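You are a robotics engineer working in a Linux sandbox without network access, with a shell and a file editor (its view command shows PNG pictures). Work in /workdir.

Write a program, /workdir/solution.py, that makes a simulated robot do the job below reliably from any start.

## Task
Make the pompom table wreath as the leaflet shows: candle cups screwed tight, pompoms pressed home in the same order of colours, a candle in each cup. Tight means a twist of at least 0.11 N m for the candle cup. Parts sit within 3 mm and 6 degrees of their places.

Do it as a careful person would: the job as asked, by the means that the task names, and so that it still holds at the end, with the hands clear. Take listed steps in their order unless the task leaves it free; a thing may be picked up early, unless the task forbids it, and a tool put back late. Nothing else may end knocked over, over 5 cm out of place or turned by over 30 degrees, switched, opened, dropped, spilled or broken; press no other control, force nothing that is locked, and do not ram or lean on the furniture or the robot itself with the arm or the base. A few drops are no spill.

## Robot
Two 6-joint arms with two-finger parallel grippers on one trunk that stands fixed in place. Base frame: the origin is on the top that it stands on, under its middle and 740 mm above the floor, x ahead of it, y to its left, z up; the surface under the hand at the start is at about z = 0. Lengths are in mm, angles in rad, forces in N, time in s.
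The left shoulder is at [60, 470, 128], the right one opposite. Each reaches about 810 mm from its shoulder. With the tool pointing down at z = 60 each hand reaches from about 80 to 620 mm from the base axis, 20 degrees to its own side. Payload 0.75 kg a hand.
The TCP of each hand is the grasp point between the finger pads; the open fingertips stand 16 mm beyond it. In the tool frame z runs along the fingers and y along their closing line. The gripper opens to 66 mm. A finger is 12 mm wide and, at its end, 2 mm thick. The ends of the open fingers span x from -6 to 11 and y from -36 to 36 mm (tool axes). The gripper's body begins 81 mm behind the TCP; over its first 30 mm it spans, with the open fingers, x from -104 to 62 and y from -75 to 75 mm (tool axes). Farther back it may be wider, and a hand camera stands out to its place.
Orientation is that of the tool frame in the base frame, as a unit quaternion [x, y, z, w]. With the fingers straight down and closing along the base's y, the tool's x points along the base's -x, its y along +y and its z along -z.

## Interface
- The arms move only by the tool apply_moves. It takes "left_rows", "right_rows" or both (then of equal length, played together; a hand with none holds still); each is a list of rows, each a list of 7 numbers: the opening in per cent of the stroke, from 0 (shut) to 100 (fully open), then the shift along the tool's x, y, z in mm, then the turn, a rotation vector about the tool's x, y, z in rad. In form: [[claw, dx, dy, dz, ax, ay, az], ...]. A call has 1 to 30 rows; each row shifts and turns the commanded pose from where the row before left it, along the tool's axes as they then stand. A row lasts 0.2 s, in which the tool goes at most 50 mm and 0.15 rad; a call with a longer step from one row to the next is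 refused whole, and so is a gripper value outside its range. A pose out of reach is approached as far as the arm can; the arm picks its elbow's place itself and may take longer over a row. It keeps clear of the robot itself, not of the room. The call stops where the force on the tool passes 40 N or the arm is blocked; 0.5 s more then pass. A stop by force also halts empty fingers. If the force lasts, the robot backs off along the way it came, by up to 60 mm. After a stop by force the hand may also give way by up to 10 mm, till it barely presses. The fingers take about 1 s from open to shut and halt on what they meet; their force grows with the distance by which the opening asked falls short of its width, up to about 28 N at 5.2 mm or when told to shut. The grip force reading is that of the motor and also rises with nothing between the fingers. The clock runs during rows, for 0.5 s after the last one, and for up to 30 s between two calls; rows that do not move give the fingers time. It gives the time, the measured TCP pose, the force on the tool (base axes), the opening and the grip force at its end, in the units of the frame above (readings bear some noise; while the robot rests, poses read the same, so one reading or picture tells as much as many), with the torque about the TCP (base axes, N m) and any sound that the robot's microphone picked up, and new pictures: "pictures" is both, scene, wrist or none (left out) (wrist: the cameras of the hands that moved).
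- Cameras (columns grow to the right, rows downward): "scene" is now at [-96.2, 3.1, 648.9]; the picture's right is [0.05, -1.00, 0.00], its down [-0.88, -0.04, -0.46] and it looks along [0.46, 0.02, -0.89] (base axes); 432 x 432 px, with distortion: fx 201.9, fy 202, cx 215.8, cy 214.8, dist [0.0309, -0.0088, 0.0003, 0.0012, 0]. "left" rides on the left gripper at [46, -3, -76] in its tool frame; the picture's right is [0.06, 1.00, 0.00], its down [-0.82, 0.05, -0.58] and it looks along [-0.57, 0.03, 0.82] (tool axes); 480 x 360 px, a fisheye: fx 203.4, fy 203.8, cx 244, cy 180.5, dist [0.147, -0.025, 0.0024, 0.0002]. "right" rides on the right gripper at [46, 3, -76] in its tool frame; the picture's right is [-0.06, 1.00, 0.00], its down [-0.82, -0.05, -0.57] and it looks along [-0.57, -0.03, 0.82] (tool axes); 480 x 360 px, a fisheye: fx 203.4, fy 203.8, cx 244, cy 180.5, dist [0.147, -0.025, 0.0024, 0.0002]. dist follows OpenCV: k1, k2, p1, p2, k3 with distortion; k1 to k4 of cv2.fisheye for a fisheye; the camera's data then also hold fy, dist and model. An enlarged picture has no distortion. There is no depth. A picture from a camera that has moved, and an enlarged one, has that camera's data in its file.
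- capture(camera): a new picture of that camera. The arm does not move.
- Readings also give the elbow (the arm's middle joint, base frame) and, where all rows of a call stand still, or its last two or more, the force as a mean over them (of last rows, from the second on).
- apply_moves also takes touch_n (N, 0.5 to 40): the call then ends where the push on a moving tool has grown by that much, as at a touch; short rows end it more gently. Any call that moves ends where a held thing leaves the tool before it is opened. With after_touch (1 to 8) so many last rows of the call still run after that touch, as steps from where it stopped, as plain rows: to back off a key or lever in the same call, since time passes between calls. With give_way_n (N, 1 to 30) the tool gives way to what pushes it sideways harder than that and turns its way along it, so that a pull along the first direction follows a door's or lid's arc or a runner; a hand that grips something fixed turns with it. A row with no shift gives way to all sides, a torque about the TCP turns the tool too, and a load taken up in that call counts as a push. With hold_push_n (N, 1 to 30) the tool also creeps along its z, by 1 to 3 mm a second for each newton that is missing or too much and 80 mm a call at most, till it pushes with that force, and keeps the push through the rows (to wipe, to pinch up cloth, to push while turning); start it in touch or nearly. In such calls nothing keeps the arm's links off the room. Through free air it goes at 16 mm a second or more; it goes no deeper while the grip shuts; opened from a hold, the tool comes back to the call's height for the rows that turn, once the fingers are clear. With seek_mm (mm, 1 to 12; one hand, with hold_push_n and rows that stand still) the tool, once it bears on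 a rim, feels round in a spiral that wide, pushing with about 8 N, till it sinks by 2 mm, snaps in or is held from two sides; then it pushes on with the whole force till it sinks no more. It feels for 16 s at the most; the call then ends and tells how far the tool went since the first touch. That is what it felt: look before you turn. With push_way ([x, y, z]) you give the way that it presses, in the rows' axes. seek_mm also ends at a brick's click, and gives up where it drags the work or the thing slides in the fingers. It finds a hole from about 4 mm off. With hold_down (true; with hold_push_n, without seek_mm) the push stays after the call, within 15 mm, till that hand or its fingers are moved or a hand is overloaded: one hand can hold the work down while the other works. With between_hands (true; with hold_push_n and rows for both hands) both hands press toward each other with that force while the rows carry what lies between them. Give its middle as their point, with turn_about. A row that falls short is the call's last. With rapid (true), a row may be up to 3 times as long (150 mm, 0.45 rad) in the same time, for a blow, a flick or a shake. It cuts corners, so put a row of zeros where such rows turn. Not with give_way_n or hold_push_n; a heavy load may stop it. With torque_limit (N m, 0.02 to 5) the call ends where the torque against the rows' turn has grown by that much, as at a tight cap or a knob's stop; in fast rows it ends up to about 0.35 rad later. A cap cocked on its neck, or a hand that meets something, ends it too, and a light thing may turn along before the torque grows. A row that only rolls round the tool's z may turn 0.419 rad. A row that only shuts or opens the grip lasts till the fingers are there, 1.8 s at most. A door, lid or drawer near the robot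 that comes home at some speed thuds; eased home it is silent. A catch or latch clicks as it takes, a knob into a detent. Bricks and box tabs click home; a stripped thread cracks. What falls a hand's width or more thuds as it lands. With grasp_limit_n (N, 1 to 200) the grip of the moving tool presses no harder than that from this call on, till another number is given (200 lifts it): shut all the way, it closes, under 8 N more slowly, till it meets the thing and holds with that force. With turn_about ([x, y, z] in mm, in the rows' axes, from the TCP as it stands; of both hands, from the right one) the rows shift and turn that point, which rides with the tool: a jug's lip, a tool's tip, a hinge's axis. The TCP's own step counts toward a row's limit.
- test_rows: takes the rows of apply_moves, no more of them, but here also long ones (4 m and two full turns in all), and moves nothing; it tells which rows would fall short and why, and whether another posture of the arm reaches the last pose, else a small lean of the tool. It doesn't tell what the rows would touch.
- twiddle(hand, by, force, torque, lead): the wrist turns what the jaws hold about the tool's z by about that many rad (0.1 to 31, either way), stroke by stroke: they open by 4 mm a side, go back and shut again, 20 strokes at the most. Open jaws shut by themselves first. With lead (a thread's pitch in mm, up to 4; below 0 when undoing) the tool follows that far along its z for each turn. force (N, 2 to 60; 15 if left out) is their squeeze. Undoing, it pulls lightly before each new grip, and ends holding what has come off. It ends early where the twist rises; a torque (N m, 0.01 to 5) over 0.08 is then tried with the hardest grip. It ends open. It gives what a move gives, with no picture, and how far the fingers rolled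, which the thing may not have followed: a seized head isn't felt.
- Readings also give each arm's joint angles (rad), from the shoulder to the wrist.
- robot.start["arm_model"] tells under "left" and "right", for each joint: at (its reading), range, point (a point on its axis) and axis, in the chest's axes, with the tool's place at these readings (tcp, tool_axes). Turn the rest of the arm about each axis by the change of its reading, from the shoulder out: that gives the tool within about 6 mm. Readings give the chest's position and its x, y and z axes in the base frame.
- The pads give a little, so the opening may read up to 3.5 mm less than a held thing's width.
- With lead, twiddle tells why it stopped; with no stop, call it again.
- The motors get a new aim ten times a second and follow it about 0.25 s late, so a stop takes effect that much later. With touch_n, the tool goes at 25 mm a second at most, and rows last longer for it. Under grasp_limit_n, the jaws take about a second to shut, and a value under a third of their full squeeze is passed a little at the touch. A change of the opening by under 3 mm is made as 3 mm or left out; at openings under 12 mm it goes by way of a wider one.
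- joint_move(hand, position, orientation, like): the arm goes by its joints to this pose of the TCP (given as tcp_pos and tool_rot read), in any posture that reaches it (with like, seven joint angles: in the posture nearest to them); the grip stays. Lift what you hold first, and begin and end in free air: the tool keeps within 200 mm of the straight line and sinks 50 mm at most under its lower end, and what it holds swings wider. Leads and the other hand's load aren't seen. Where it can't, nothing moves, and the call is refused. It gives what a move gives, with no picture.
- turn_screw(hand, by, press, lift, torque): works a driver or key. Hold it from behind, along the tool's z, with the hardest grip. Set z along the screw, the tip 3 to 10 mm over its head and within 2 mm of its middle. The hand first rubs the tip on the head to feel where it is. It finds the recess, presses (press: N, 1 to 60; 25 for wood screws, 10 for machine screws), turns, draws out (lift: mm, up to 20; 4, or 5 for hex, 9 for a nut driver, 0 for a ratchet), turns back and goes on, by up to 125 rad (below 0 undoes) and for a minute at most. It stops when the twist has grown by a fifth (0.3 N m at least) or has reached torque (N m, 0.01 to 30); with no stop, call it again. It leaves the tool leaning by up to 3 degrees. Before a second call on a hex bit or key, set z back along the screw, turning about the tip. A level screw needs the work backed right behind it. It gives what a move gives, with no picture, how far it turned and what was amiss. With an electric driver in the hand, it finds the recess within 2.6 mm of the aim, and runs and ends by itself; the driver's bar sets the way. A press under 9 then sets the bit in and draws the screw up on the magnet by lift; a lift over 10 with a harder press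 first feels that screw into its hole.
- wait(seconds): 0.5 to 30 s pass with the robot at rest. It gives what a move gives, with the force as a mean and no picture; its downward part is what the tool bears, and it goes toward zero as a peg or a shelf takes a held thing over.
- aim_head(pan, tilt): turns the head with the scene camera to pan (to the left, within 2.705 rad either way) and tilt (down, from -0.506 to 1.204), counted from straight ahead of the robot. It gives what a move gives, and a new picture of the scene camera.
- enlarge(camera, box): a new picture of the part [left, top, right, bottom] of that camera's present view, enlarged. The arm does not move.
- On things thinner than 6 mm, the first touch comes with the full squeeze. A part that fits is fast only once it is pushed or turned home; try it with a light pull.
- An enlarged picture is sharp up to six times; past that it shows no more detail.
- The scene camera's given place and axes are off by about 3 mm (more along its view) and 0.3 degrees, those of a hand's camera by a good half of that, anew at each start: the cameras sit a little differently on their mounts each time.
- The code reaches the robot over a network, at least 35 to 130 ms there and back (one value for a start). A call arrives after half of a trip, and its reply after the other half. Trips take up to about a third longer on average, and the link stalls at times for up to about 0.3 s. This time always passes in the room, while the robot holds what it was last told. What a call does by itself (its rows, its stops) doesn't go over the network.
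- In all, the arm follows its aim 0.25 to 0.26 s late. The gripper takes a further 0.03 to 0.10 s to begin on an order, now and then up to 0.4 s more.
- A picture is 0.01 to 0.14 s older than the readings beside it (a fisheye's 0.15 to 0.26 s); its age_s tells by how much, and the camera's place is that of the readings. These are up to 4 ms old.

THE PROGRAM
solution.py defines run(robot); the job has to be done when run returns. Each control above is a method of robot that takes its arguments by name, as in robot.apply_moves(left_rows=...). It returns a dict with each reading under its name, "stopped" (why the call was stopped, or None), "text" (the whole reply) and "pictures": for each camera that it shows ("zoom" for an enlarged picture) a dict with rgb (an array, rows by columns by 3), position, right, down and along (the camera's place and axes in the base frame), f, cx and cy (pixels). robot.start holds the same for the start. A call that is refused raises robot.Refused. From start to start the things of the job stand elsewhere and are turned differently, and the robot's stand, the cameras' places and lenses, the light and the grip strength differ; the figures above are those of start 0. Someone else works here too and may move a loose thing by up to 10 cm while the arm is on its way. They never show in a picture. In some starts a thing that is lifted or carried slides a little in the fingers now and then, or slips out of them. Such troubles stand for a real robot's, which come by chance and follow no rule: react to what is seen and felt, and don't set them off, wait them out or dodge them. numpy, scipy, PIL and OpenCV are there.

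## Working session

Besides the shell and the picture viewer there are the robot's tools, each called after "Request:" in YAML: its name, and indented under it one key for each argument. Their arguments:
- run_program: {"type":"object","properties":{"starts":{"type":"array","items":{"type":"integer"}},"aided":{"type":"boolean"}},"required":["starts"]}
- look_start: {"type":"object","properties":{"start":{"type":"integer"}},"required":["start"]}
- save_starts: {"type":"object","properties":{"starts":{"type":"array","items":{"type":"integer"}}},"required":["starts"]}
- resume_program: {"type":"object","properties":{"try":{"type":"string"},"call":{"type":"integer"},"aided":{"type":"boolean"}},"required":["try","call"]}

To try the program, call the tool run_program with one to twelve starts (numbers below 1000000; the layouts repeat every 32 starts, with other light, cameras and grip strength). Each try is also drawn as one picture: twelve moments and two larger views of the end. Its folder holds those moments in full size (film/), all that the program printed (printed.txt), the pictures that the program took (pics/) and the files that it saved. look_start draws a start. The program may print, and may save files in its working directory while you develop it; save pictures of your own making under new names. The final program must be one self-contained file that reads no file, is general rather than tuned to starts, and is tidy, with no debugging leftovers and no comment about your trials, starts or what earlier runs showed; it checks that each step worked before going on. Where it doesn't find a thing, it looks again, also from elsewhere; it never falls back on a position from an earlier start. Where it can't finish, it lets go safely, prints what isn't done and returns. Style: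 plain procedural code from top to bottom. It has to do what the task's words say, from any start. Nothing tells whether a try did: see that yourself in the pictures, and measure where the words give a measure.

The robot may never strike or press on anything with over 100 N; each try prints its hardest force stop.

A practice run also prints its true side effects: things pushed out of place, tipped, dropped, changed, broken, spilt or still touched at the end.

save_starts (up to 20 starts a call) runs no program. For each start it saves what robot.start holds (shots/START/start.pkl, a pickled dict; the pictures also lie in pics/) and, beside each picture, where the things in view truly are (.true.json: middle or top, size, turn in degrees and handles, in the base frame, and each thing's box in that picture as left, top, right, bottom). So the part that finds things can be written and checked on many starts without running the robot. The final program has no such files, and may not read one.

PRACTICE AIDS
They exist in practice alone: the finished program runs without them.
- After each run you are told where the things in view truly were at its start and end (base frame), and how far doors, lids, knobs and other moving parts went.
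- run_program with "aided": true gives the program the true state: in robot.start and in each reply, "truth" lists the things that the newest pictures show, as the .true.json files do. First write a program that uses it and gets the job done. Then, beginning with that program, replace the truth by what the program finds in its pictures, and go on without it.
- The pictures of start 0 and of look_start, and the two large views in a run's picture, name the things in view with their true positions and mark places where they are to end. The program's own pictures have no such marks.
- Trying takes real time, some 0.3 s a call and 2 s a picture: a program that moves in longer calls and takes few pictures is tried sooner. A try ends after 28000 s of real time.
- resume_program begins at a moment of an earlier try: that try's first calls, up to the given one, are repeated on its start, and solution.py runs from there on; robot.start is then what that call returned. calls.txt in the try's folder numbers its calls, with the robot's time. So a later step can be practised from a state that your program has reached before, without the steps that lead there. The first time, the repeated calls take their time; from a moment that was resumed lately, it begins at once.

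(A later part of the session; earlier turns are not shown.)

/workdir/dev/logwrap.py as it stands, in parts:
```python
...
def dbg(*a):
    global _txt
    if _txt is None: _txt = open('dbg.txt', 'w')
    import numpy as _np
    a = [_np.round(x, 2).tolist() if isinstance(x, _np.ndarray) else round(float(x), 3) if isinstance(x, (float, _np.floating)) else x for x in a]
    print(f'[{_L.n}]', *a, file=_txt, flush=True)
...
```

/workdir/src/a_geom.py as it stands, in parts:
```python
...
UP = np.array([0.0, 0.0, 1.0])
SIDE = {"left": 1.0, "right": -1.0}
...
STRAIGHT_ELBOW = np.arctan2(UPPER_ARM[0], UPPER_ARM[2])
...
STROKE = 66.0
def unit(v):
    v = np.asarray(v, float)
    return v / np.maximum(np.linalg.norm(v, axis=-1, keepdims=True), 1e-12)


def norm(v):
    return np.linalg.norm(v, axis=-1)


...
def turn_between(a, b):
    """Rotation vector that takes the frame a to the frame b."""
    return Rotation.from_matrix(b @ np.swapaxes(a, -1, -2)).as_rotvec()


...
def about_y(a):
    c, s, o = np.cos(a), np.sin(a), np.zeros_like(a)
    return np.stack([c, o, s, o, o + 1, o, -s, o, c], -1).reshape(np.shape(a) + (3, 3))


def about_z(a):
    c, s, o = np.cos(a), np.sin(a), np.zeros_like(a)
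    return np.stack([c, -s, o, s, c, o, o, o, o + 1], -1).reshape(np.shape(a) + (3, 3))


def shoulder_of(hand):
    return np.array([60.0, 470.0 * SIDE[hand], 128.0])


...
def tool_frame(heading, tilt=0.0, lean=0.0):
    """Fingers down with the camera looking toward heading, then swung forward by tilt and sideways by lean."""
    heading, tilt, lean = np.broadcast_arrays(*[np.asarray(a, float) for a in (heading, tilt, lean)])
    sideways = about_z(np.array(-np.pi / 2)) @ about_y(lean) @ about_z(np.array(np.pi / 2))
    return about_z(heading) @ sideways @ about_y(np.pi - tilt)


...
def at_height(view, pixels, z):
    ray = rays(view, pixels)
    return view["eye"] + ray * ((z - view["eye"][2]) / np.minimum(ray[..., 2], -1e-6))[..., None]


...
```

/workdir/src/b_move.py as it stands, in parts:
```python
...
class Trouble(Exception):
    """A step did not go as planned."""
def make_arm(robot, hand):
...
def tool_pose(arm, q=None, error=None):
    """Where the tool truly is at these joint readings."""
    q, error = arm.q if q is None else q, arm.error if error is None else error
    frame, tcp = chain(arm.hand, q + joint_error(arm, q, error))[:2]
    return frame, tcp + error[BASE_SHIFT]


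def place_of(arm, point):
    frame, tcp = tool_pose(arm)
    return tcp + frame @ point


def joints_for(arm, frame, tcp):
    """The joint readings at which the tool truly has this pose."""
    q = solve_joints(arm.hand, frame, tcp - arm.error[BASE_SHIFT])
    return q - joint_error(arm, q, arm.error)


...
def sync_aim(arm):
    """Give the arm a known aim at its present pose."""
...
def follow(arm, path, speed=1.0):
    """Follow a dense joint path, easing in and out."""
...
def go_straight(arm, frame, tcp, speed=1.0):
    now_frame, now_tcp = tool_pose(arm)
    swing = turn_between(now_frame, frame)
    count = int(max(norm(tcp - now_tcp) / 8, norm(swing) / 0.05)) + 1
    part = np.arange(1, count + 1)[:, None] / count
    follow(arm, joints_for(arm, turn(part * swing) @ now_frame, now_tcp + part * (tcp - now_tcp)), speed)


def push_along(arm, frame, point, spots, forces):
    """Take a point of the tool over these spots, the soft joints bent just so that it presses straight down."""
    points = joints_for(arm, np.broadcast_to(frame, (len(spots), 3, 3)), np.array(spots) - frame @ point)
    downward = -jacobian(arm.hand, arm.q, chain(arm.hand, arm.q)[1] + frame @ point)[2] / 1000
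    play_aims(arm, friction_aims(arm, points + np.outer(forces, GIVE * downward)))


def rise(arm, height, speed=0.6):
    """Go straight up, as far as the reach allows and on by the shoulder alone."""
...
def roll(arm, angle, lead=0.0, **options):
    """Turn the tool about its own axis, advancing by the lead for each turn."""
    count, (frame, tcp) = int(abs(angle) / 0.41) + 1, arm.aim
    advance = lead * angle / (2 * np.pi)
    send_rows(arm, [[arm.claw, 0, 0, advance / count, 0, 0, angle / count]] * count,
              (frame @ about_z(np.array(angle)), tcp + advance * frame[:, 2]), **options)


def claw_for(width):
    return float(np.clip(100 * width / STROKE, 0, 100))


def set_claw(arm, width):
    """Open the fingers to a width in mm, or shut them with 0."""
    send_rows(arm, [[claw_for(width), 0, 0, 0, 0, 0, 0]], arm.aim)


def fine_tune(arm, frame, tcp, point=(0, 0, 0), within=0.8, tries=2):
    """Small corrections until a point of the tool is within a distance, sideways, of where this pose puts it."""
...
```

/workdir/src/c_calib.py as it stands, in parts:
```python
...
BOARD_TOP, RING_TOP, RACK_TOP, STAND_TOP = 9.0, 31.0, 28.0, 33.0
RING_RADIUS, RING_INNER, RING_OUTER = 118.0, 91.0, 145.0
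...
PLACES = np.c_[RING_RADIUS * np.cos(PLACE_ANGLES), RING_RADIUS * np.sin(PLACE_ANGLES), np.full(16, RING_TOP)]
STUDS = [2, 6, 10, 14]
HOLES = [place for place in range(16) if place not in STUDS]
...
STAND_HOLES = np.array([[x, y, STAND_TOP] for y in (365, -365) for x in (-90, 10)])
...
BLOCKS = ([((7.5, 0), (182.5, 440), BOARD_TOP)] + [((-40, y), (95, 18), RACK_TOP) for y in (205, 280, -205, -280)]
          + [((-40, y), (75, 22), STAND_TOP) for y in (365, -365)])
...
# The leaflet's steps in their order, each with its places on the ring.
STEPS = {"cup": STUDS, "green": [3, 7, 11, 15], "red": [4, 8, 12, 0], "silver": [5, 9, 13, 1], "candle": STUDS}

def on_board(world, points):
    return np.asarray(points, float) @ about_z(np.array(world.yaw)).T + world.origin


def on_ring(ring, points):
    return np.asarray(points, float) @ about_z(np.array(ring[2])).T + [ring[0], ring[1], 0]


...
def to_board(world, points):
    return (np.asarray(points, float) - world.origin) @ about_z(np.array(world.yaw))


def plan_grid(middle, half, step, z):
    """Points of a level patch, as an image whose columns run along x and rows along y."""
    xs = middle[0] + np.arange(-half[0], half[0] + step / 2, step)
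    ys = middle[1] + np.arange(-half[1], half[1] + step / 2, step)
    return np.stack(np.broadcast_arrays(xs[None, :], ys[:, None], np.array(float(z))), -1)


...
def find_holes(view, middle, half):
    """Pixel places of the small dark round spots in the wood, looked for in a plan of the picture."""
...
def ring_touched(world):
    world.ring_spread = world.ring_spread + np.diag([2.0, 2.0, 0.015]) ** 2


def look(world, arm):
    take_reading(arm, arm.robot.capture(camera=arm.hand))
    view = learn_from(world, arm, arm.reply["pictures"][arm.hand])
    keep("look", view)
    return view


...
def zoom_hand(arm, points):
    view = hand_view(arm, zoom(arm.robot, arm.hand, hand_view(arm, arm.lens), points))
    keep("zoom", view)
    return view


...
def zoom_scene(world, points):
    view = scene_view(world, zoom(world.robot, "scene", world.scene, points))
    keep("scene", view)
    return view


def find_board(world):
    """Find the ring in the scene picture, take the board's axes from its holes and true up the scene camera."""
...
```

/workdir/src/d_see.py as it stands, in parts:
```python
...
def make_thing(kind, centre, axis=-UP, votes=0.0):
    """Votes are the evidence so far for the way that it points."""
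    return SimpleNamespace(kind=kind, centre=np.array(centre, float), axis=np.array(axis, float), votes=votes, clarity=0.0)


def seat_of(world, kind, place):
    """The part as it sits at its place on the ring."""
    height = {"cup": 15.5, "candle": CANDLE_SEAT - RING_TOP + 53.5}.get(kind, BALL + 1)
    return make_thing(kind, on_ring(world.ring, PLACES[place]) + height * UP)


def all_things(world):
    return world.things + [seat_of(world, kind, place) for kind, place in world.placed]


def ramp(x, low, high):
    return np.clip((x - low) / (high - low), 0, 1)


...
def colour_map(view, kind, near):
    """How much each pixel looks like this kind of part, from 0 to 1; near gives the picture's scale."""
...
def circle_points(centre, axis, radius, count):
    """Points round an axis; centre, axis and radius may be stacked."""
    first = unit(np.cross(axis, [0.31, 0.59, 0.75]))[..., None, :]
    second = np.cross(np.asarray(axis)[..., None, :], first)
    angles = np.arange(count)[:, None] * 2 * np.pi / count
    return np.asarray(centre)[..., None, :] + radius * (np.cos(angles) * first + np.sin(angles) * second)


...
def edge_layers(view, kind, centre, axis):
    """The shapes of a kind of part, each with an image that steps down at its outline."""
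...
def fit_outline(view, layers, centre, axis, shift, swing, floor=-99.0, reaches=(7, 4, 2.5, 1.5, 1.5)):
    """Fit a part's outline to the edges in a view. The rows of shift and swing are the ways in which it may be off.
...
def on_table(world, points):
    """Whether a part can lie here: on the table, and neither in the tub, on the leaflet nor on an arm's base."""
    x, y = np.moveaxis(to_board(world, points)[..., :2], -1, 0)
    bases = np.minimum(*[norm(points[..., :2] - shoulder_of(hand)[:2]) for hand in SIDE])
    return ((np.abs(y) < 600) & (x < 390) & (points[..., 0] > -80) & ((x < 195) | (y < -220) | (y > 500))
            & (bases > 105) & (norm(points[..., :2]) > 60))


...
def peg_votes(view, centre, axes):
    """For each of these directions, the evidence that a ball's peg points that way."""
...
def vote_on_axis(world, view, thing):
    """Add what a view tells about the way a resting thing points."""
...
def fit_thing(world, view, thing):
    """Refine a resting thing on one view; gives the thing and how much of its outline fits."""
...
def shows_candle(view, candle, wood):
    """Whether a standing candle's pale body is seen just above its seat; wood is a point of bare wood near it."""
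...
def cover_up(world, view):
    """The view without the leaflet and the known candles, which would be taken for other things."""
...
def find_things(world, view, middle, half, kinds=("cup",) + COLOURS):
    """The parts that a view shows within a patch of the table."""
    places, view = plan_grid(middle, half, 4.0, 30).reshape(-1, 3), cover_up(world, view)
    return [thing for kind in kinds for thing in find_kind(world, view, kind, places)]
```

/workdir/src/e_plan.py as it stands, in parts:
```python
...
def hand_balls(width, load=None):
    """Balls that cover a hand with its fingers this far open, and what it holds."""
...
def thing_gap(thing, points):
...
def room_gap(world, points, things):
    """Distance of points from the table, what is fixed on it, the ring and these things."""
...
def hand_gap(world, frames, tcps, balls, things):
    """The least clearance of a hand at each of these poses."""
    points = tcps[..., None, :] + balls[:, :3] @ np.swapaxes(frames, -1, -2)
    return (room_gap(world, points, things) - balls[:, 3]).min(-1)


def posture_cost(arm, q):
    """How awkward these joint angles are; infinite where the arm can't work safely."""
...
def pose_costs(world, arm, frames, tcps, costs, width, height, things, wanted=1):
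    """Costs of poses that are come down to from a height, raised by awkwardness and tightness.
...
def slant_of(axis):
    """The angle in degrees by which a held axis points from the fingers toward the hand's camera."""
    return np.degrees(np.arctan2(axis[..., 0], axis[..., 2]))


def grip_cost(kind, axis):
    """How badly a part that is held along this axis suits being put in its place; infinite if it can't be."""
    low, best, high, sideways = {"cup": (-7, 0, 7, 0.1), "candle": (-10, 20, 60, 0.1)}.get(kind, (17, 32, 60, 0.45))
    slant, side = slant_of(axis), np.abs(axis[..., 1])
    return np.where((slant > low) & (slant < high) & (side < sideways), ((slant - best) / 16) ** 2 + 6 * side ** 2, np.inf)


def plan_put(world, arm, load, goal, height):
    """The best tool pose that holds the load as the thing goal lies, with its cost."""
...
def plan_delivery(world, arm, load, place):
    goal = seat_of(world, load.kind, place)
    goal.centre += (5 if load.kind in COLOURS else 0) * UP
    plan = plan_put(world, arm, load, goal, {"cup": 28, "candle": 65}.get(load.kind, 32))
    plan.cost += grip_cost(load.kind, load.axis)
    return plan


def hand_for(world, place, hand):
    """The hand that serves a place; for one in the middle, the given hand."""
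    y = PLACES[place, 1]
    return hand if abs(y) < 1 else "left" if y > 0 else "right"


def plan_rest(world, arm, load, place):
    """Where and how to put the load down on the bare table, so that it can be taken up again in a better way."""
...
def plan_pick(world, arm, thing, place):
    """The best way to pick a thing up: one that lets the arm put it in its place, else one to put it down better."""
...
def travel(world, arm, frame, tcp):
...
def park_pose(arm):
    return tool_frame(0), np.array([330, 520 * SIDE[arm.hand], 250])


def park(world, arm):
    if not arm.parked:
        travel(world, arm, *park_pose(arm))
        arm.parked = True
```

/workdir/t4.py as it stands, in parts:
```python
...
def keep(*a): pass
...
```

```bash
cd /workdir && python3 - <<'E'
def sub(path, old, new):
    s=open(path).read(); assert s.count(old)==1,(path,old,s.count(old)); open(path,'w').write(s.replace(old,new))
sub('src/c_calib.py','"red": [4, 8, 12, 0], "silver": [5, 9, 13, 1]','"red": [12, 4, 8, 0], "silver": [1, 5, 9, 13]')
E
cat > src/f_find.py <<'E'
# ---------------------------------------------------------------------------------------------------------------------
# Keeping track of where everything is. world.things are the loose parts, world.placed those that are on the ring.

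NEAR_PATCHES = [(x, y, 0) for x in (-95, 105) for y in range(-500, 501, 200)]
FAR_PATCHES = [(-295, y, 0) for y in range(-400, 401, 200)] + [(300, -310, 0), (300, -510, 0), (-420, 200, 0), (-420, -200, 0)]
# Hand poses from which each arm learns its errors: x, y, z, heading, tilt and lean, mirrored for the right hand.
LEARNING_POSES = [(-30, 110, 210, -0.6, 0, 0), (0, 90, 160, -2.2, -0.1, 0), (-40, 90, 150, -1.0, 0.45, 0),
                  (-10, 110, 150, 0.7, 0.1, -0.3), (-20, 220, 200, 0, -0.15, 0)]


def calibrate(world, arm):
    side = SIDE[arm.hand]
    for x, y, z, heading, tilt, lean in LEARNING_POSES:
        frame, tcp = tool_frame(side * heading, tilt, side * lean), on_board(world, [x, side * y, z])
        while not joints_for(arm, frame, tcp)[2] > STRAIGHT_ELBOW + 0.5:
            tcp = tcp + 5 * unit((shoulder_of(arm.hand) - tcp) * [1, 1, 0])
        travel(world, arm, frame, tcp)
        look(world, arm)
    dbg("calib", arm.hand, np.degrees(arm.error[:6]), arm.error[6:9], arm.error[12:15])
    park(world, arm)


def nearest(things, thing, within):
    """The nearest of the things that is of the same kind and within a distance, if any."""
    gaps = [norm(other.centre - thing.centre) if other.kind == thing.kind else np.inf for other in things]
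    return things[int(np.argmin(gaps))] if min(gaps, default=np.inf) < within else None


def forget(world, thing):
    world.things = [other for other in world.things if other is not thing]


def note_thing(world, view, thing):
    """Enter a thing seen in a view in the list of loose parts, unless it is a placed one or a clearer one lies there."""
    seats = [seat_of(world, kind, place) for kind, place in world.placed]
    rivals = [other for other in world.things if norm(other.centre - thing.centre) < 25]
    if any(thing_gap(seat, thing.centre) < 6 for seat in seats) or any(other.clarity > thing.clarity for other in rivals):
        return
    vote_on_axis(world, view, thing)
    for other in rivals:
        forget(world, other)
    world.things.append(thing)


def missing(world, kind):
    return len(STEPS[kind]) - sum(thing.kind == kind for thing in all_things(world))


def zoom_patch(world, patch):
    corners = [[x, y, z] for x in (-120, 120) for y in (-120, 120) for z in (10, 50)]
    return on_board(world, patch), zoom_scene(world, on_board(world, np.add(patch, corners)))


def gather(world, patches):
    """List the loose parts anew from scene views; gives the kinds and places of all that may show the ring."""
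    world.things, marks = [], []
    for hole in STAND_HOLES:
        candle = make_thing("candle", on_board(world, hole * [1, 1, 0] + (BOARD_TOP + 53.5) * UP))
        wood = on_board(world, [-40, hole[1], STAND_TOP])
        view = min(patches, key=lambda patch: norm(patch[0] - wood))[1]
        if shows_candle(view, candle, wood):
            candle.clarity = 3.0
            world.things.append(candle)
    for middle, view in patches:
        for thing in find_things(world, view, middle, (108, 108)):
            marks.append((thing.kind, thing.centre))
            note_thing(world, view, thing)
        marks += [("hole", hole) for hole in at_height(view, find_holes(view, middle, (110, 110)), RING_TOP)]
    return marks


def follow_ring(world, marks):
    """Match the ring's holes and parts with the marks seen; tells whether it has been moved."""
    filled = {place: kind for kind, place in world.placed if kind != "candle"}
    kinds = [filled.get(place, "hole" if place in HOLES else "stud") for place in range(16)]
    marks = [(kind, complex(*place[:2])) for kind, place in marks if norm(place[:2] - world.ring[:2]) < 270]
    seen, model = np.array([place for _, place in marks], complex), PLACES[:, 0] + 1j * PLACES[:, 1]
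    alike = np.reshape([[kind == other for other in kinds] for kind, _ in marks], (-1, 16))
    i, j = np.nonzero(alike)
    spans, lengths = seen[i] - seen[i][:, None], model[j] - model[j][:, None]
    a, b = np.nonzero(np.triu((np.abs(lengths) > 120) & (np.abs(np.abs(spans) - np.abs(lengths)) < 5)))
    turns = np.angle(spans[a, b] / lengths[a, b] / np.exp(1j * world.ring[2]))
    best = (3.5, None)
    for first, second, change in zip(a, b, turns):
        rotor = np.exp(1j * (world.ring[2] + change))
        middle = (seen[i[first]] + seen[i[second]] - rotor * (model[j[first]] + model[j[second]])) / 2
        fits = alike * np.clip(1 - (np.abs(seen[:, None] - middle - rotor * model) / 8) ** 2, 0, 1)
        score = fits.max(0).sum() - 1.5 * abs(change)
        if score > best[0]:
            best = (score, np.array([middle.real, middle.imag, world.ring[2] + change]))
    ring_touched(world)
    dbg("ring match", best[0], best[1], world.ring)
    if best[1] is None or norm(on_ring(best[1], PLACES) - on_ring(world.ring, PLACES)).max() < 7:
        return False
    world.ring, world.ring_spread = best[1], np.diag([4.0, 4.0, 0.03]) ** 2
    return True


def survey(world):
    """With both arms out of the way, find the ring and all loose parts anew."""
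    for arm in world.arms.values():
        park(world, arm)
    patches = [zoom_patch(world, patch) for patch in NEAR_PATCHES]
    if follow_ring(world, gather(world, patches)):
        follow_ring(world, gather(world, patches))
    for patch in FAR_PATCHES:
        if any(missing(world, kind) > 0 for kind in ("cup",) + COLOURS):
            patches.append(zoom_patch(world, patch))
            for thing in find_things(world, patches[-1][1], patches[-1][0], (108, 108)):
                note_thing(world, patches[-1][1], thing)
    for middle, view in patches:
        if missing(world, "candle") > 0:
            for thing in find_things(world, view, middle, (108, 108), ["candle"]):
                note_thing(world, view, thing)
    dbg("survey", [missing(world, kind) for kind in STEPS], *[describe(world, thing) for thing in world.things])
    keep("things", world)


def take_turn(world, hand):
    """The arm that is to work, with the other one out of its way."""
    for arm in world.arms.values():
        if arm.hand != hand:
            park(world, arm)
    return world.arms[hand]


def look_from_above(world, arm, point):
    """A view of a point from about a hand's length above it, or None where the arm can't get there."""
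    frames = tool_frame(np.arange(0, 6.2, 0.39)[:, None], [-0.2, 0.1, 0.4, 0.7]).reshape(-1, 3, 3)
    tcps = point - 165 * frames[:, :, 2]
    costs = pose_costs(world, arm, frames, tcps, 4 + 4 * frames[:, 2, 2], STROKE + 30, 0, all_things(world))
    if not np.isfinite(costs.min()):
        return None
    arm.claw = 100.0
    travel(world, arm, frames[costs.argmin()], tcps[costs.argmin()])
    return look(world, arm)


def sweep(world, kind):
    """Search with the hand cameras for parts that the scene camera doesn't show."""
    sides = sorted(SIDE, key=lambda hand: sum(thing.kind == kind and thing.centre[1] * SIDE[hand] > 0 for thing in all_things(world)))
    spots = [(70, 400), (-90, 440), (-200, 280), (-40, 240), (120, 200), (-20, 40), (-290, 120), (40, 540), (280, 340), (280, 520)]
    for hand in sides:
        for x, y in spots:
            point = on_board(world, [x, y * SIDE[hand], 30])
            if missing(world, kind) > 0 and on_table(world, point):
                view = look_from_above(world, take_turn(world, hand), point)
                for thing in find_things(world, view, point, (140, 140), [kind]) if view else []:
                    note_thing(world, view, thing)


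def look_again(world, arm, thing):
    """From just above a thing, find it and its neighbours anew; gives the thing as it lies now."""
    view = look(world, arm)
    stand = min(on_board(world, STAND_HOLES), key=lambda hole: norm(hole - thing.centre))
    in_stand = thing.kind == "candle" and norm((stand - thing.centre)[:2]) < 5
    kinds = ("cup",) + COLOURS
    if thing.kind == "candle" and not in_stand:
        forget(world, thing)
        kinds = ("candle",) + kinds
    seen = find_things(world, view, thing.centre, (130, 130), kinds)
    for other in seen:
        known = nearest(world.things, other, 25)
        if known is not None and other.kind in COLOURS:
            known.centre = other.centre
        elif known is None or known is thing:
            known and forget(world, known)
            note_thing(world, view, other)
    if in_stand:
        fitted, share = fit_thing(world, view, thing)
        dbg("stand", share, fitted.centre - thing.centre)
        if share > 0.35 and norm(fitted.centre - thing.centre) < 5:
            return thing
    elif thing.kind in COLOURS and nearest(seen, thing, 1e-6):
        return refine(world, arm, thing)
    forget(world, thing)
    others = [other for other in seen if any(other is listed for listed in world.things)]
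    found = nearest(others, thing, 140)
    if found is None:
        raise Trouble(f"the {thing.kind} part isn't where it was seen")
    return refine(world, arm, found)


def refine(world, arm, thing):
    """Settle a resting thing's place and direction on an enlarged hand picture."""
    reach = 45 if thing.kind != "candle" else 70
    view = cover_up(world, zoom_hand(arm, thing.centre + reach * DIRECTIONS[::100])) if thing.kind != "candle" else None
    if view is not None:
        fitted, share = fit_thing(world, view, thing)
        if share > 0.35:
            thing.centre, thing.axis = fitted.centre, fitted.axis
        vote_on_axis(world, view, thing)
        dbg("refine", share, describe(world, thing), true_near(world, thing.centre))
    return thing


def load_in_room(arm):
    frame, tcp = tool_pose(arm)
    return make_thing(arm.load.kind, tcp + frame @ arm.load.centre, frame @ arm.load.axis)


def end_of(thing):
    return thing.centre + {"cup": 15.5, "candle": 53.5}.get(thing.kind, PEG_END) * thing.axis


def show_load(world, arm, plan):
    """Carry the load to a pose near the planned one in which the hand's camera sees it against the bare mat."""
    load, end = arm.load, end_of(arm.load)
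    probes = np.r_[[end] * 4, circle_points(load.centre, unit(load.centre - arm.mount), 24, 4)]
    spots = plan_grid(on_board(world, [7.5, 0, 0]), (180, 420), 20, 105).reshape(-1, 3)
    backs = np.repeat([0, 0.3, 0.6, 0.9], len(spots))
    frames = plan.frame @ about_y(backs)
    tcps = np.tile(spots, (4, 1)) - frames @ end
    eyes, sights = tcps + frames @ arm.mount, unit(probes - arm.mount) @ np.swapaxes(frames, 1, 2)
    costs = backs + norm(tcps - plan.tcp) / 120
    for height in (30, 55):
        behind = eyes[:, None] + sights * ((height - eyes[:, 2:]) / np.minimum(sights[..., 2], -0.05))[..., None]
        on_mat = (np.abs(to_board(world, behind)[..., :2] - BLOCKS[0][0]) < np.array(BLOCKS[0][1]) - 25).all(-1)
        costs = costs + 0.6 * (1 - on_mat * ramp(room_gap(world, behind, all_things(world)), 5, 20)).sum(-1)
    costs = costs + posture_cost(arm, joints_for(arm, frames, tcps))
    best = np.argsort(costs)[:150]
    gaps = hand_gap(world, frames[best], tcps[best], hand_balls(arm.width, load), all_things(world))
    best = best[np.argmin(costs[best] + 20 * ramp(gaps, 15, 0))]
    travel(world, arm, frames[best], tcps[best])


def measure_load(world, arm):
    """See how the load sits in the fingers; tells whether that was seen well."""
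    frame, tcp = tool_pose(arm)
    thing = load_in_room(arm)
    ends = [thing.centre, end_of(thing)]
    view = zoom_hand(arm, np.concatenate([end + reach * DIRECTIONS[::100] for end, reach in zip(ends, (29, 18))]))
    layers = edge_layers(view, thing.kind, thing.centre, thing.axis)
    swing = [] if thing.kind in COLOURS else 0.15 * frame[:, 1]
    centre, axis, share = fit_outline(view, layers, thing.centre, thing.axis, np.diag([5, 1, 5]) @ frame.T, swing,
                                      reaches=(9, 6, 4, 2.5, 1.5, 1.5))
    dbg("load", thing.kind, share, arm.load.centre, frame.T @ (centre - tcp))
    if thing.kind in COLOURS:
        axis = DIRECTIONS[(peg_votes(view, centre, DIRECTIONS) + 2 * DIRECTIONS @ axis).argmax()]
        _, axis, peg_share = fit_outline(view, edge_layers(view, "peg", centre, axis), centre, axis, [], 0.1 * np.eye(3),
                                         reaches=(3, 2, 1.2, 1.2))
        share = min(share, peg_share)
    dbg("  axis", share, slant_of(arm.load.axis), arm.load.axis[1], slant_of(frame.T @ axis), (frame.T @ axis)[1])
    keep("load", make_thing(thing.kind, centre, axis), thing)
    arm.load.centre, arm.load.axis = frame.T @ (centre - tcp), frame.T @ axis
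    return share > 0.3


E
cat > src/g_act.py <<'E'
# ---------------------------------------------------------------------------------------------------------------------
# The work itself.

THREAD = 6 * np.pi
TIGHT = 0.26
LAST_ROLL = 2.9


def choose_pick(world, things, place):
    """The best plan to pick up one of these things, with less and less room to spare; None if there is none."""
    for world.least_gap in (0.0, -2.5, -5.0):
        plans = []
        for thing in things:
            for arm in world.arms.values():
                if thing.centre[1] * SIDE[arm.hand] > -110:
                    plan = plan_pick(world, arm, thing, place)
                    plan.cost += 12 * (arm.hand != hand_for(world, place, arm.hand)) + 3 * (thing.clarity < 1.0)
                    plan.cost += 4 * sum(norm(thing.centre - spot) < 20 for spot in world.failures)
                    plans.append(plan)
        best = min(plans, key=lambda plan: plan.cost, default=None)
        if best is not None and np.isfinite(best.cost):
            return best
    return None


def pick_up(world, plan, place):
    """Look from above till the plan suits what is seen, then go down, grip and lift."""
    arm, thing = take_turn(world, plan.arm.hand), plan.thing
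    world.failures.append(thing.centre.copy())
    for _ in range(4):
        dbg("PICK", arm.hand, describe(world, thing), plan.cost, plan.direct, slant_of(plan.load.axis), world.least_gap)
        arm.claw = claw_for(OPENING[thing.kind] + world.least_gap)
        travel(world, arm, plan.frame, plan.tcp + HOVER[thing.kind] * UP)
        thing = look_again(world, arm, thing)
        plan = plan_pick(world, arm, thing, place)
        if not np.isfinite(plan.cost):
            raise Trouble(f"the {thing.kind} part can't be gripped where it lies")
        hover = joints_for(arm, plan.frame, plan.tcp + HOVER[thing.kind] * UP)
        if np.abs(hover - arm.q).max() < 0.45 and norm((plan.tcp - tool_pose(arm)[1])[:2]) < 25:
            break
    if np.abs(hover - arm.q).max() > 0.02:
        travel(world, arm, plan.frame, plan.tcp + HOVER[thing.kind] * UP)
    go_straight(arm, plan.frame, plan.tcp + UP, 0.4)
    fine_tune(arm, plan.frame, plan.tcp, plan.load.centre, 1.2)
    frame, tcp = tool_pose(arm)
    set_claw(arm, 0)
    dbg("grip", arm.width, plan.direct, slant_of(plan.load.axis), tcp - plan.tcp)
    if abs(arm.width - WIDTH[thing.kind]) > 4.5:
        raise Trouble(f"the grip missed the {thing.kind} part")
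    forget(world, thing)
    arm.load = make_thing(thing.kind, frame.T @ (thing.centre - tcp) * [1, 0, 1], plan.load.axis)
    arm.misses = 0
    world.failures.pop()
    rise(arm, 27, 0.25)
    rise(arm, 35)


def fetch(world, kind, place):
    """Pick up a part of this kind, or a neighbour that is in its way."""
    if missing(world, kind) > 0 and world.sweeps < 6:
        world.sweeps += 1
        sweep(world, kind)
    wanted = [thing for thing in world.things if thing.kind == kind]
    plan = choose_pick(world, wanted, place)
    if plan is None:
        plan = choose_pick(world, [thing for thing in world.things if thing.kind != "candle" and
                                   any(0 < norm(thing.centre - other.centre) < 85 for other in wanted)], 0)
    if plan is None:
        raise Trouble(f"no {kind} part is in reach")
    pick_up(world, plan, place if plan.thing.kind == kind else 0)


def let_go(arm, height):
    set_claw(arm, arm.width + 14)
    arm.load = None
    rise(arm, height)


def put_down(world, arm, place):
    world.least_gap = -2.5
    plan = plan_rest(world, arm, arm.load, place)
    if not np.isfinite(plan.cost):
        raise Trouble("no place to put the part down")
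    dbg("REST", plan.cost, describe(world, plan.goal))
    travel(world, arm, plan.frame, plan.tcp + 60 * UP)
    go_straight(arm, plan.frame, plan.tcp + 8 * UP, 0.5)
    push_along(arm, plan.frame, np.zeros(3), [plan.tcp + z * UP for z in (5, 2, 0, -1, -1)], [0, 0, 0, 1, 1.5])
    plan.goal.clarity = 1.0
    world.things.append(plan.goal)
    let_go(arm, 60)


def find_mouth(world, view, kind, place):
    """Where the hole, stud or cup for this part is, as a hand's view shows it."""
    mouth = on_ring(world.ring, PLACES[place])
    if kind in COLOURS and HOLES.index(place) in view["holes"]:
        return at_height(view, view["holes"][HOLES.index(place)], RING_TOP)
    if kind == "cup" and sum(hole < len(HOLES) for hole in view["holes"]) >= 2:
        return mouth + 10 * UP
    if kind == "candle":
        cup = seat_of(world, "cup", place)
        layers = [("rim", colour_map(view, "rim", cup.centre))]
        centre, _, share = fit_outline(view, layers, cup.centre, cup.axis, np.diag([8, 8, 0.1]), [])
        dbg("rim", share, centre - cup.centre)
        if share > 0.45:
            world.ring = world.ring + np.r_[(centre - cup.centre)[:2], 0]
            return centre + 15.5 * UP
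    raise Trouble(f"the place for the {kind} part isn't where it was")


def feel_in(arm, frame, mouth):
    """Set the load's end on a mouth and feel round in growing circles; gives where it sank in, or None."""
    end = end_of(arm.load)
    go_straight(arm, frame, mouth - frame @ end + 4 * UP, 0.15)
    fine_tune(arm, frame, mouth - frame @ end + 3 * UP, end)
    push_along(arm, frame, end, [mouth + z * UP for z in (1.5, 0, -1, -1, -1, -1)], [0, 0, 1, 3, 5, 7])
    for radius in (2.3, 3.4, 4.5, None):
        dbg("feel", place_of(arm, end) - mouth, arm.reply[arm.hand + "_force"])
        if place_of(arm, end)[2] < mouth[2] - 4.5:
            return np.r_[place_of(arm, end)[:2], mouth[2]]
        if radius:
            circle = [[radius * np.cos(a), radius * np.sin(a), -1] for a in np.linspace(0, 2 * np.pi, 10)]
            push_along(arm, frame, end, mouth + np.array(circle + [[0, 0, -1]] * 3), [3.5] * 11 + [6, 7])
    return None


def deliver(world, arm, place):
    """Bring the load to its place and let it in; a load that is badly held is put down instead."""
    kind, world.least_gap = arm.load.kind, -2.5
    plan = plan_delivery(world, arm, arm.load, place)
    if np.isfinite(plan.cost) and arm.misses < 2:
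        show_load(world, arm, plan)
        arm.misses += 0 if measure_load(world, arm) else 2
        if kind == "cup" and np.isfinite(grip_cost(kind, arm.load.axis)):
            arm.load.axis = UP.copy()
        plan = plan_delivery(world, arm, arm.load, place)
    if not np.isfinite(plan.cost) or arm.misses >= 2:
        return put_down(world, arm, place)
    dbg("DELIVER", arm.hand, kind, place, plan.cost)
    travel(world, arm, plan.frame, plan.tcp + {"cup": 28, "candle": 65}.get(kind, 32) * UP)
    mouth = find_mouth(world, look(world, arm), kind, place)
    dbg("mouth", mouth - on_ring(world.ring, PLACES[place]), describe(world, load_in_room(arm)), true_near(world, load_in_room(arm).centre), plan.frame[:2, 0])
    arm.snapped, arm.misses = False, arm.misses + 1
    ring_touched(world)
    spot, end = feel_in(arm, plan.frame, mouth), end_of(arm.load)
    if spot is not None:
        depth, least = {"cup": (7, 5.5), "candle": (21, 16)}.get(kind, (11, 6.5))
        push_along(arm, plan.frame, end, [spot - z * UP for z in np.linspace(6, depth, 4)] + [spot - depth * UP] * 2, [2, 2, 3, 3, 4, 4])
        dbg("in", place_of(arm, end) - mouth)
        if place_of(arm, end)[2] < mouth[2] - least:
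            world.placed[kind, place], arm.load = arm, None
            return fasten(world, kind, place, True)
    rise(arm, 28, 0.15)
    rise(arm, 25)


def screw_tight(arm, turned):
    """Screw the gripped cup down in strokes of the wrist, the last part in small steps, till its twist is high."""
    side, cup = SIDE[arm.hand], tool_pose(arm)[1] * [1, 1, 0] + (RING_TOP + 23) * UP
    twist, snug = 0.0, 0.0
    while turned < THREAD + 9:
        room = LAST_ROLL + side * arm.q[5]
        if room < 0.25:
            set_claw(arm, 46)
            roll(arm, room - 2 * LAST_ROLL)
            fine_tune(arm, tool_frame(0) @ about_z(np.array(turn_between(tool_pose(arm)[0], tool_frame(0))[2])), cup)
            set_claw(arm, 0)
            if abs(arm.width - WIDTH["cup"]) > 4.5:
                raise Trouble("the grip missed the cup")
            continue
        before = arm.q[5]
        if twist < 0.11 and turned < THREAD - 1.3:
            roll(arm, min(room, THREAD - 1 - turned), 1.0, torque_limit=0.12)
        else:
            roll(arm, 0.22 if twist < 0.11 else 0.1 if twist < 0.17 else 0.06, 1.0)
        turned += side * (before - arm.q[5])
        twist = -arm.reply[arm.hand + "_ft_torque"][2] * TWIST_SIGN
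        snug += side * (before - arm.q[5]) * (twist > 0.17)
        dbg("screw", turned, twist, arm.reply["stopped"] and "stop", place_of(arm, np.zeros(3)) - cup)
        if twist > TIGHT or snug > 0.6:
            return True
    return False


def press_home(world, arm, kind, place):
    """Press a pompom that stands in its hole down with the fingertips till it snaps in."""
    view, seat = look(world, arm), seat_of(world, kind, place)
    centre, _, share = fit_outline(view, edge_layers(view, kind, seat.centre, seat.axis), seat.centre, seat.axis, np.diag([8, 8, 3]), [])
    dbg("stands", share, centre - seat.centre, arm.snapped, true_near(world, centre))
    if share < 0.3 or norm((centre - seat.centre)[:2]) > 9:
        return False
    frames = tool_frame(np.arange(0, 6.2, 0.26)[:, None], [0.2, 0.45, 0.7]).reshape(-1, 3, 3)
    tip, top = np.array([7.0, 0.0, 16.0]), seat.centre + BALL * UP
    others = [thing for thing in all_things(world) if norm(thing.centre - seat.centre) > 1]
    costs = pose_costs(world, arm, frames, top - frames @ tip, 1 + frames[:, 2, 2], 13, 18, others)
    frame = frames[costs.argmin()]
    arm.claw = claw_for(13)
    travel(world, arm, frame, top - frame @ tip + 18 * UP)
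    fine_tune(arm, frame, top - frame @ tip + 10 * UP, tip, 1.5, 1)
    push_along(arm, frame, tip, [top + z * UP for z in (7, 4, 2, 0, 0, 0, 0, 0)], [0, 0, 1, 4, 9, 14, 17, 17])
    for force in (24, 30):
        dbg("press", place_of(arm, tip) - top, arm.reply[arm.hand + "_force"], arm.snapped)
        if not arm.snapped:
            push_along(arm, frame, tip, [top] * 3, [force - 3, force, force])
    push_along(arm, frame, tip, [top + z * UP for z in (0, 0, 3, 10, 22)], [10, 3, 0, 0, 0])
    return arm.snapped


def fasten(world, kind, place, in_hand):
    """Finish a part that is at its place, still in the hand or left there before."""
    arm = take_turn(world, world.placed[kind, place].hand)
    seat = seat_of(world, kind, place)
    if kind == "cup":
        if not in_hand:
            plan = plan_put(world, arm, make_thing(kind, 6.5 * UP, UP), seat, 28)
            arm.claw = claw_for(48)
            travel(world, arm, plan.frame, plan.tcp + 45 * UP)
            look(world, arm)
            go_straight(arm, plan.frame, seat_of(world, kind, place).centre + 8 * UP, 0.3)
            set_claw(arm, 0)
        worked = abs(arm.width - WIDTH[kind]) < 4.5 and screw_tight(arm, 0.0)
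        let_go(arm, 55)
        ring_touched(world)
        look(world, arm)
    elif kind == "candle":
        worked = True
        let_go(arm, 100)
    else:
        if in_hand:
            let_go(arm, 50)
        else:
            look_from_above(world, arm, seat.centre)
        worked = press_home(world, arm, kind, place)
    dbg("FASTENED", kind, place, worked, arm.reply["clock"])
    if not worked:
        del world.placed[kind, place]
        raise Trouble(f"the {kind} part didn't go home")
    world.done.add((kind, place))


def ring_in_reach(world, place):
    """Slide the ring a little by its band if a hand can't stand upright over this stud."""
    arm, frame = world.arms[hand_for(world, place, None)], tool_frame(0)
    if joints_for(arm, frame, on_ring(world.ring, PLACES[place]) + 22 * UP)[2] > STRAIGHT_ELBOW + 0.41:
        return
    shifts = [np.array([x, y, a]) for x in range(-24, 1, 4) for y in range(-24, 25, 4) for a in np.arange(-0.2, 0.21, 0.05)]
    shoulders = np.array([shoulder_of(hand_for(world, stud, None)) for stud in STUDS])

    def strain(shift):
        spans = norm((on_ring(home + shift, PLACES[STUDS]) - shoulders)[:, :2])
        return 6 * max(spans.max() - 562, 0) ** 2 + norm(shift * [1, 1, 120]) ** 2

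    home = np.r_[world.origin[:2], world.yaw]
    goal = home + min(shifts, key=strain)
    angles = np.repeat(np.arange(0, 6.2, 0.196), 2)
    grips = np.c_[RING_RADIUS * np.cos(angles), RING_RADIUS * np.sin(angles), np.full(len(angles), RING_TOP + 2)]
    headings = angles + np.resize([np.pi / 2, -np.pi / 2], len(angles))
    take_turn(world, arm.hand)
    world.least_gap = 0.0
    costs = posture_cost(arm, joints_for(arm, tool_frame(headings + goal[2]), on_ring(goal, grips)))
    costs = pose_costs(world, arm, tool_frame(headings + world.ring[2]), on_ring(world.ring, grips), costs, STROKE, 60, all_things(world))
    if not np.isfinite(costs.min()):
        raise Trouble("the ring can't be gripped")
    grip, heading = grips[costs.argmin()], headings[costs.argmin()]
    dbg("DRAG", world.ring - home, goal - home, grip)
    arm.claw = 100.0
    travel(world, arm, tool_frame(heading + world.ring[2]), on_ring(world.ring, grip) + 60 * UP)
    look(world, arm)
    go_straight(arm, tool_frame(heading + world.ring[2]), on_ring(world.ring, grip), 0.3)
    set_claw(arm, 0)
    rings = np.linspace(world.ring, goal, 12)
    follow(arm, joints_for(arm, tool_frame(heading + rings[:, 2]), np.array([on_ring(ring, grip) for ring in rings])), 0.12)
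    world.ring, world.ring_spread = goal, np.diag([4.0, 4.0, 0.04]) ** 2
    let_go(arm, 70)
    look(world, arm)
    dbg("dragged", world.ring - home)


def work_on(world, kind, place):
    """Do the next thing toward having a part at this place."""
    holder = next((arm for arm in world.arms.values() if arm.load is not None), None)
    if (kind, place) in world.placed:
        fasten(world, kind, place, False)
    elif holder is None:
        if kind == "cup":
            ring_in_reach(world, place)
        fetch(world, kind, place)
    elif holder.load.kind == kind:
        deliver(world, holder, place)
    else:
        put_down(world, holder, 0)


def back_off(world):
    """After trouble, free the hands and lift them; one that still holds its part keeps it."""
    for arm in world.arms.values():
        if arm.load is not None:
            set_claw(arm, 0)
            if abs(arm.width - WIDTH[arm.load.kind]) > 6:
                arm.load = None
        if arm.load is None and arm.claw == 0:
            set_claw(arm, max(arm.width + 14, 30))
        if not arm.parked and tool_pose(arm)[1][2] < 170:
            rise(arm, min(180 - tool_pose(arm)[1][2], 90), 0.3)


def check_candles(world):
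    """Strike out the candles that the scene camera doesn't show standing in their cups."""
    for arm in world.arms.values():
        park(world, arm)
    for place in STUDS:
        candle = seat_of(world, "candle", place)
        wood = on_board(world, [-2, np.sign(PLACES[place, 1]) * 205, RACK_TOP])
        if ("candle", place) in world.done:
            view = zoom_scene(world, np.concatenate([point + 30 * DIRECTIONS[::100] for point in (candle.centre, wood)]))
            if not shows_candle(view, candle, wood):
                world.done.remove(("candle", place))
                del world.placed["candle", place]
                world.upset = True


def keep_at(world, done, action, *arguments, tries=16):
    """Repeat an action till it is done, taking stock anew after any trouble."""
    for _ in range(tries):
        if done():
            return
        try:
            if world.upset:
                back_off(world)
                survey(world)
                world.upset = False
            action(world, *arguments)
        except (Trouble, world.robot.Refused) as trouble:
            dbg("TROUBLE", trouble)
            print("Trouble:", str(trouble)[:90])
            world.upset = True


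def set_up(robot):
    """Clear the view, find the board and the parts, and let both arms learn their errors."""
    world = SimpleNamespace(robot=robot, arms={hand: make_arm(robot, hand) for hand in ("right", "left")}, things=[],
                            placed={}, done=set(), failures=[], sweeps=0, least_gap=0.0, upset=False)
    for arm in world.arms.values():
        sync_aim(arm)
        follow(arm, np.linspace(arm.q, joints_for(arm, *park_pose(arm)), 20))
        arm.parked = True
    if not any(find_board(world) for _ in range(3)):
        return None
    survey(world)
    for arm in world.arms.values():
        calibrate(world, arm)
    return world


def run(robot):
    world = set_up(robot)
    if world is None:
        print("Not done: the ring was not found.")
        return
    dbg(dev_steps(world))
    for kind, places in STEPS.items():
        for place in places:
            keep_at(world, lambda: (kind, place) in world.done, work_on, kind, place)
    check_candles(world)
    left = [f"{kind} at place {place}" for kind, places in STEPS.items() for place in places if (kind, place) not in world.done]
    print("Not done: " + ", ".join(left) if left else "The wreath is done.")
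E
grep -h "cmd 150\|stopped in" runs/011_start*/dbg.txt | cut -c1-150; grep -h "^\[.*turn" runs/011_start1/dbg.txt | cut -c1-120
```

```text
[52] turn 18.81 lag 0 [0.2, 0.3, 0.3] F [-0.8, 2.5, 3.3] Tz -0.14 w 31.1 15.0 stopped in row 11 (left hand): the torque grew by the amount asked; the 
[70] cmd 150 got 141 lag 6 Tz 0.21
[126] turn 18.88 lag 0 [-1.7, -3.0, 3.1] F [-0.5, 0.0, -0.5] Tz -0.23 w 31.1 15.7 stopped in row 28 (right hand): the torque grew by the amount asked;
[144] cmd 150 got 143 lag 10 Tz 0.18
[56] turn 20.62 lag 0 [7.8, -0.6, 2.7] F [0.6, -0.8, 0.9] Tz -0.01 w 0.0 0.7 stopped in row 14 (left hand): the held thing left the tool; the commande
[74] cmd 150 got 147 lag 6 Tz 0.03
[52] turn 18.72 lag 0 [-0.1, -1.1, -0.0] F [0.2, 0.1, -0.8] Tz -0.22 w 31.2 15.9 stopped in row 17 (left hand): the torque grew by the amount asked; t
[96] turn 19.08 lag 0 [-1.0, 0.8, -1.8] F [-1.4, -1.5, -0.2] Tz -0.22 w 31.2 14.1 stopped in row 15 (right hand): the torque grew by the amount asked;
[114] cmd 150 got 127 lag 24 Tz 0.58
[55] turn 18.78 lag 0 [0.6, -0.3, -0.8] F [-0.1, -1.3, 2.1] Tz -0.17 w 31.0 14.2 stopped in row 11 (left hand): the torque grew by the amount asked; t
[72] cmd 150 got 135 lag 16 Tz 0.24
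[133] turn 19.53 lag 0 [1.0, -4.0, 1.1] F [-0.1, 0.1, 0.6] Tz -0.11 w 31.2 14.1 stopped in row 3 (right hand): the torque grew by the amount asked; th
[151] cmd 150 got 127 lag 21 Tz 0.49
[38] turn 3.95 lag 14 [-0.1, 1.1, 1.2] F [-0.6, -0.7, 4.2] Tz 0.04 w 31.5 16.1 
[44] turn 9.72 lag 13 [0.5, -0.8, 0.5] F [0.2, 0.2, 0.4] Tz 0.04 w 31.0 15.0 
[50] turn 15.50 lag 9 [0.7, 0.8, 0.0] F [1.0, -0.4, -0.2] Tz 0.03 w 31.0 14.2 
[56] turn 20.62 lag 0 [7.8, -0.6, 2.7] F [0.6, -0.8, 0.9] Tz -0.01 w 0.0 0.7 stopped in row 14 (left hand): the held thi
[111] turn 1.86 lag 15 [-2.0, -1.5, 1.4] F [0.4, 0.2, -1.3] Tz 0.05 w 31.2 15.4 
[117] turn 7.63 lag 17 [1.4, 0.5, 0.5] F [1.6, 0.0, -0.1] Tz 0.0 w 31.2 14.2 
[123] turn 13.41 lag 17 [-1.3, 1.7, 0.6] F [-0.5, -1.3, 0.5] Tz 0.04 w 31.4 14.9 
[129] turn 19.19 lag 13 [0.6, -0.5, 0.8] F [1.3, 2.5, 5.0] Tz 0.05 w 31.0 15.0 
[135] turn 24.96 lag 17 [-1.7, 2.5, 0.3] F [0.2, -0.8, 0.1] Tz -0.01 w 31.0 14.7 
[141] turn 30.74 lag 3 [0.4, -0.1, -0.2] F [0.7, 2.1, 1.4] Tz 0.06 w 31.5 14.7 
```

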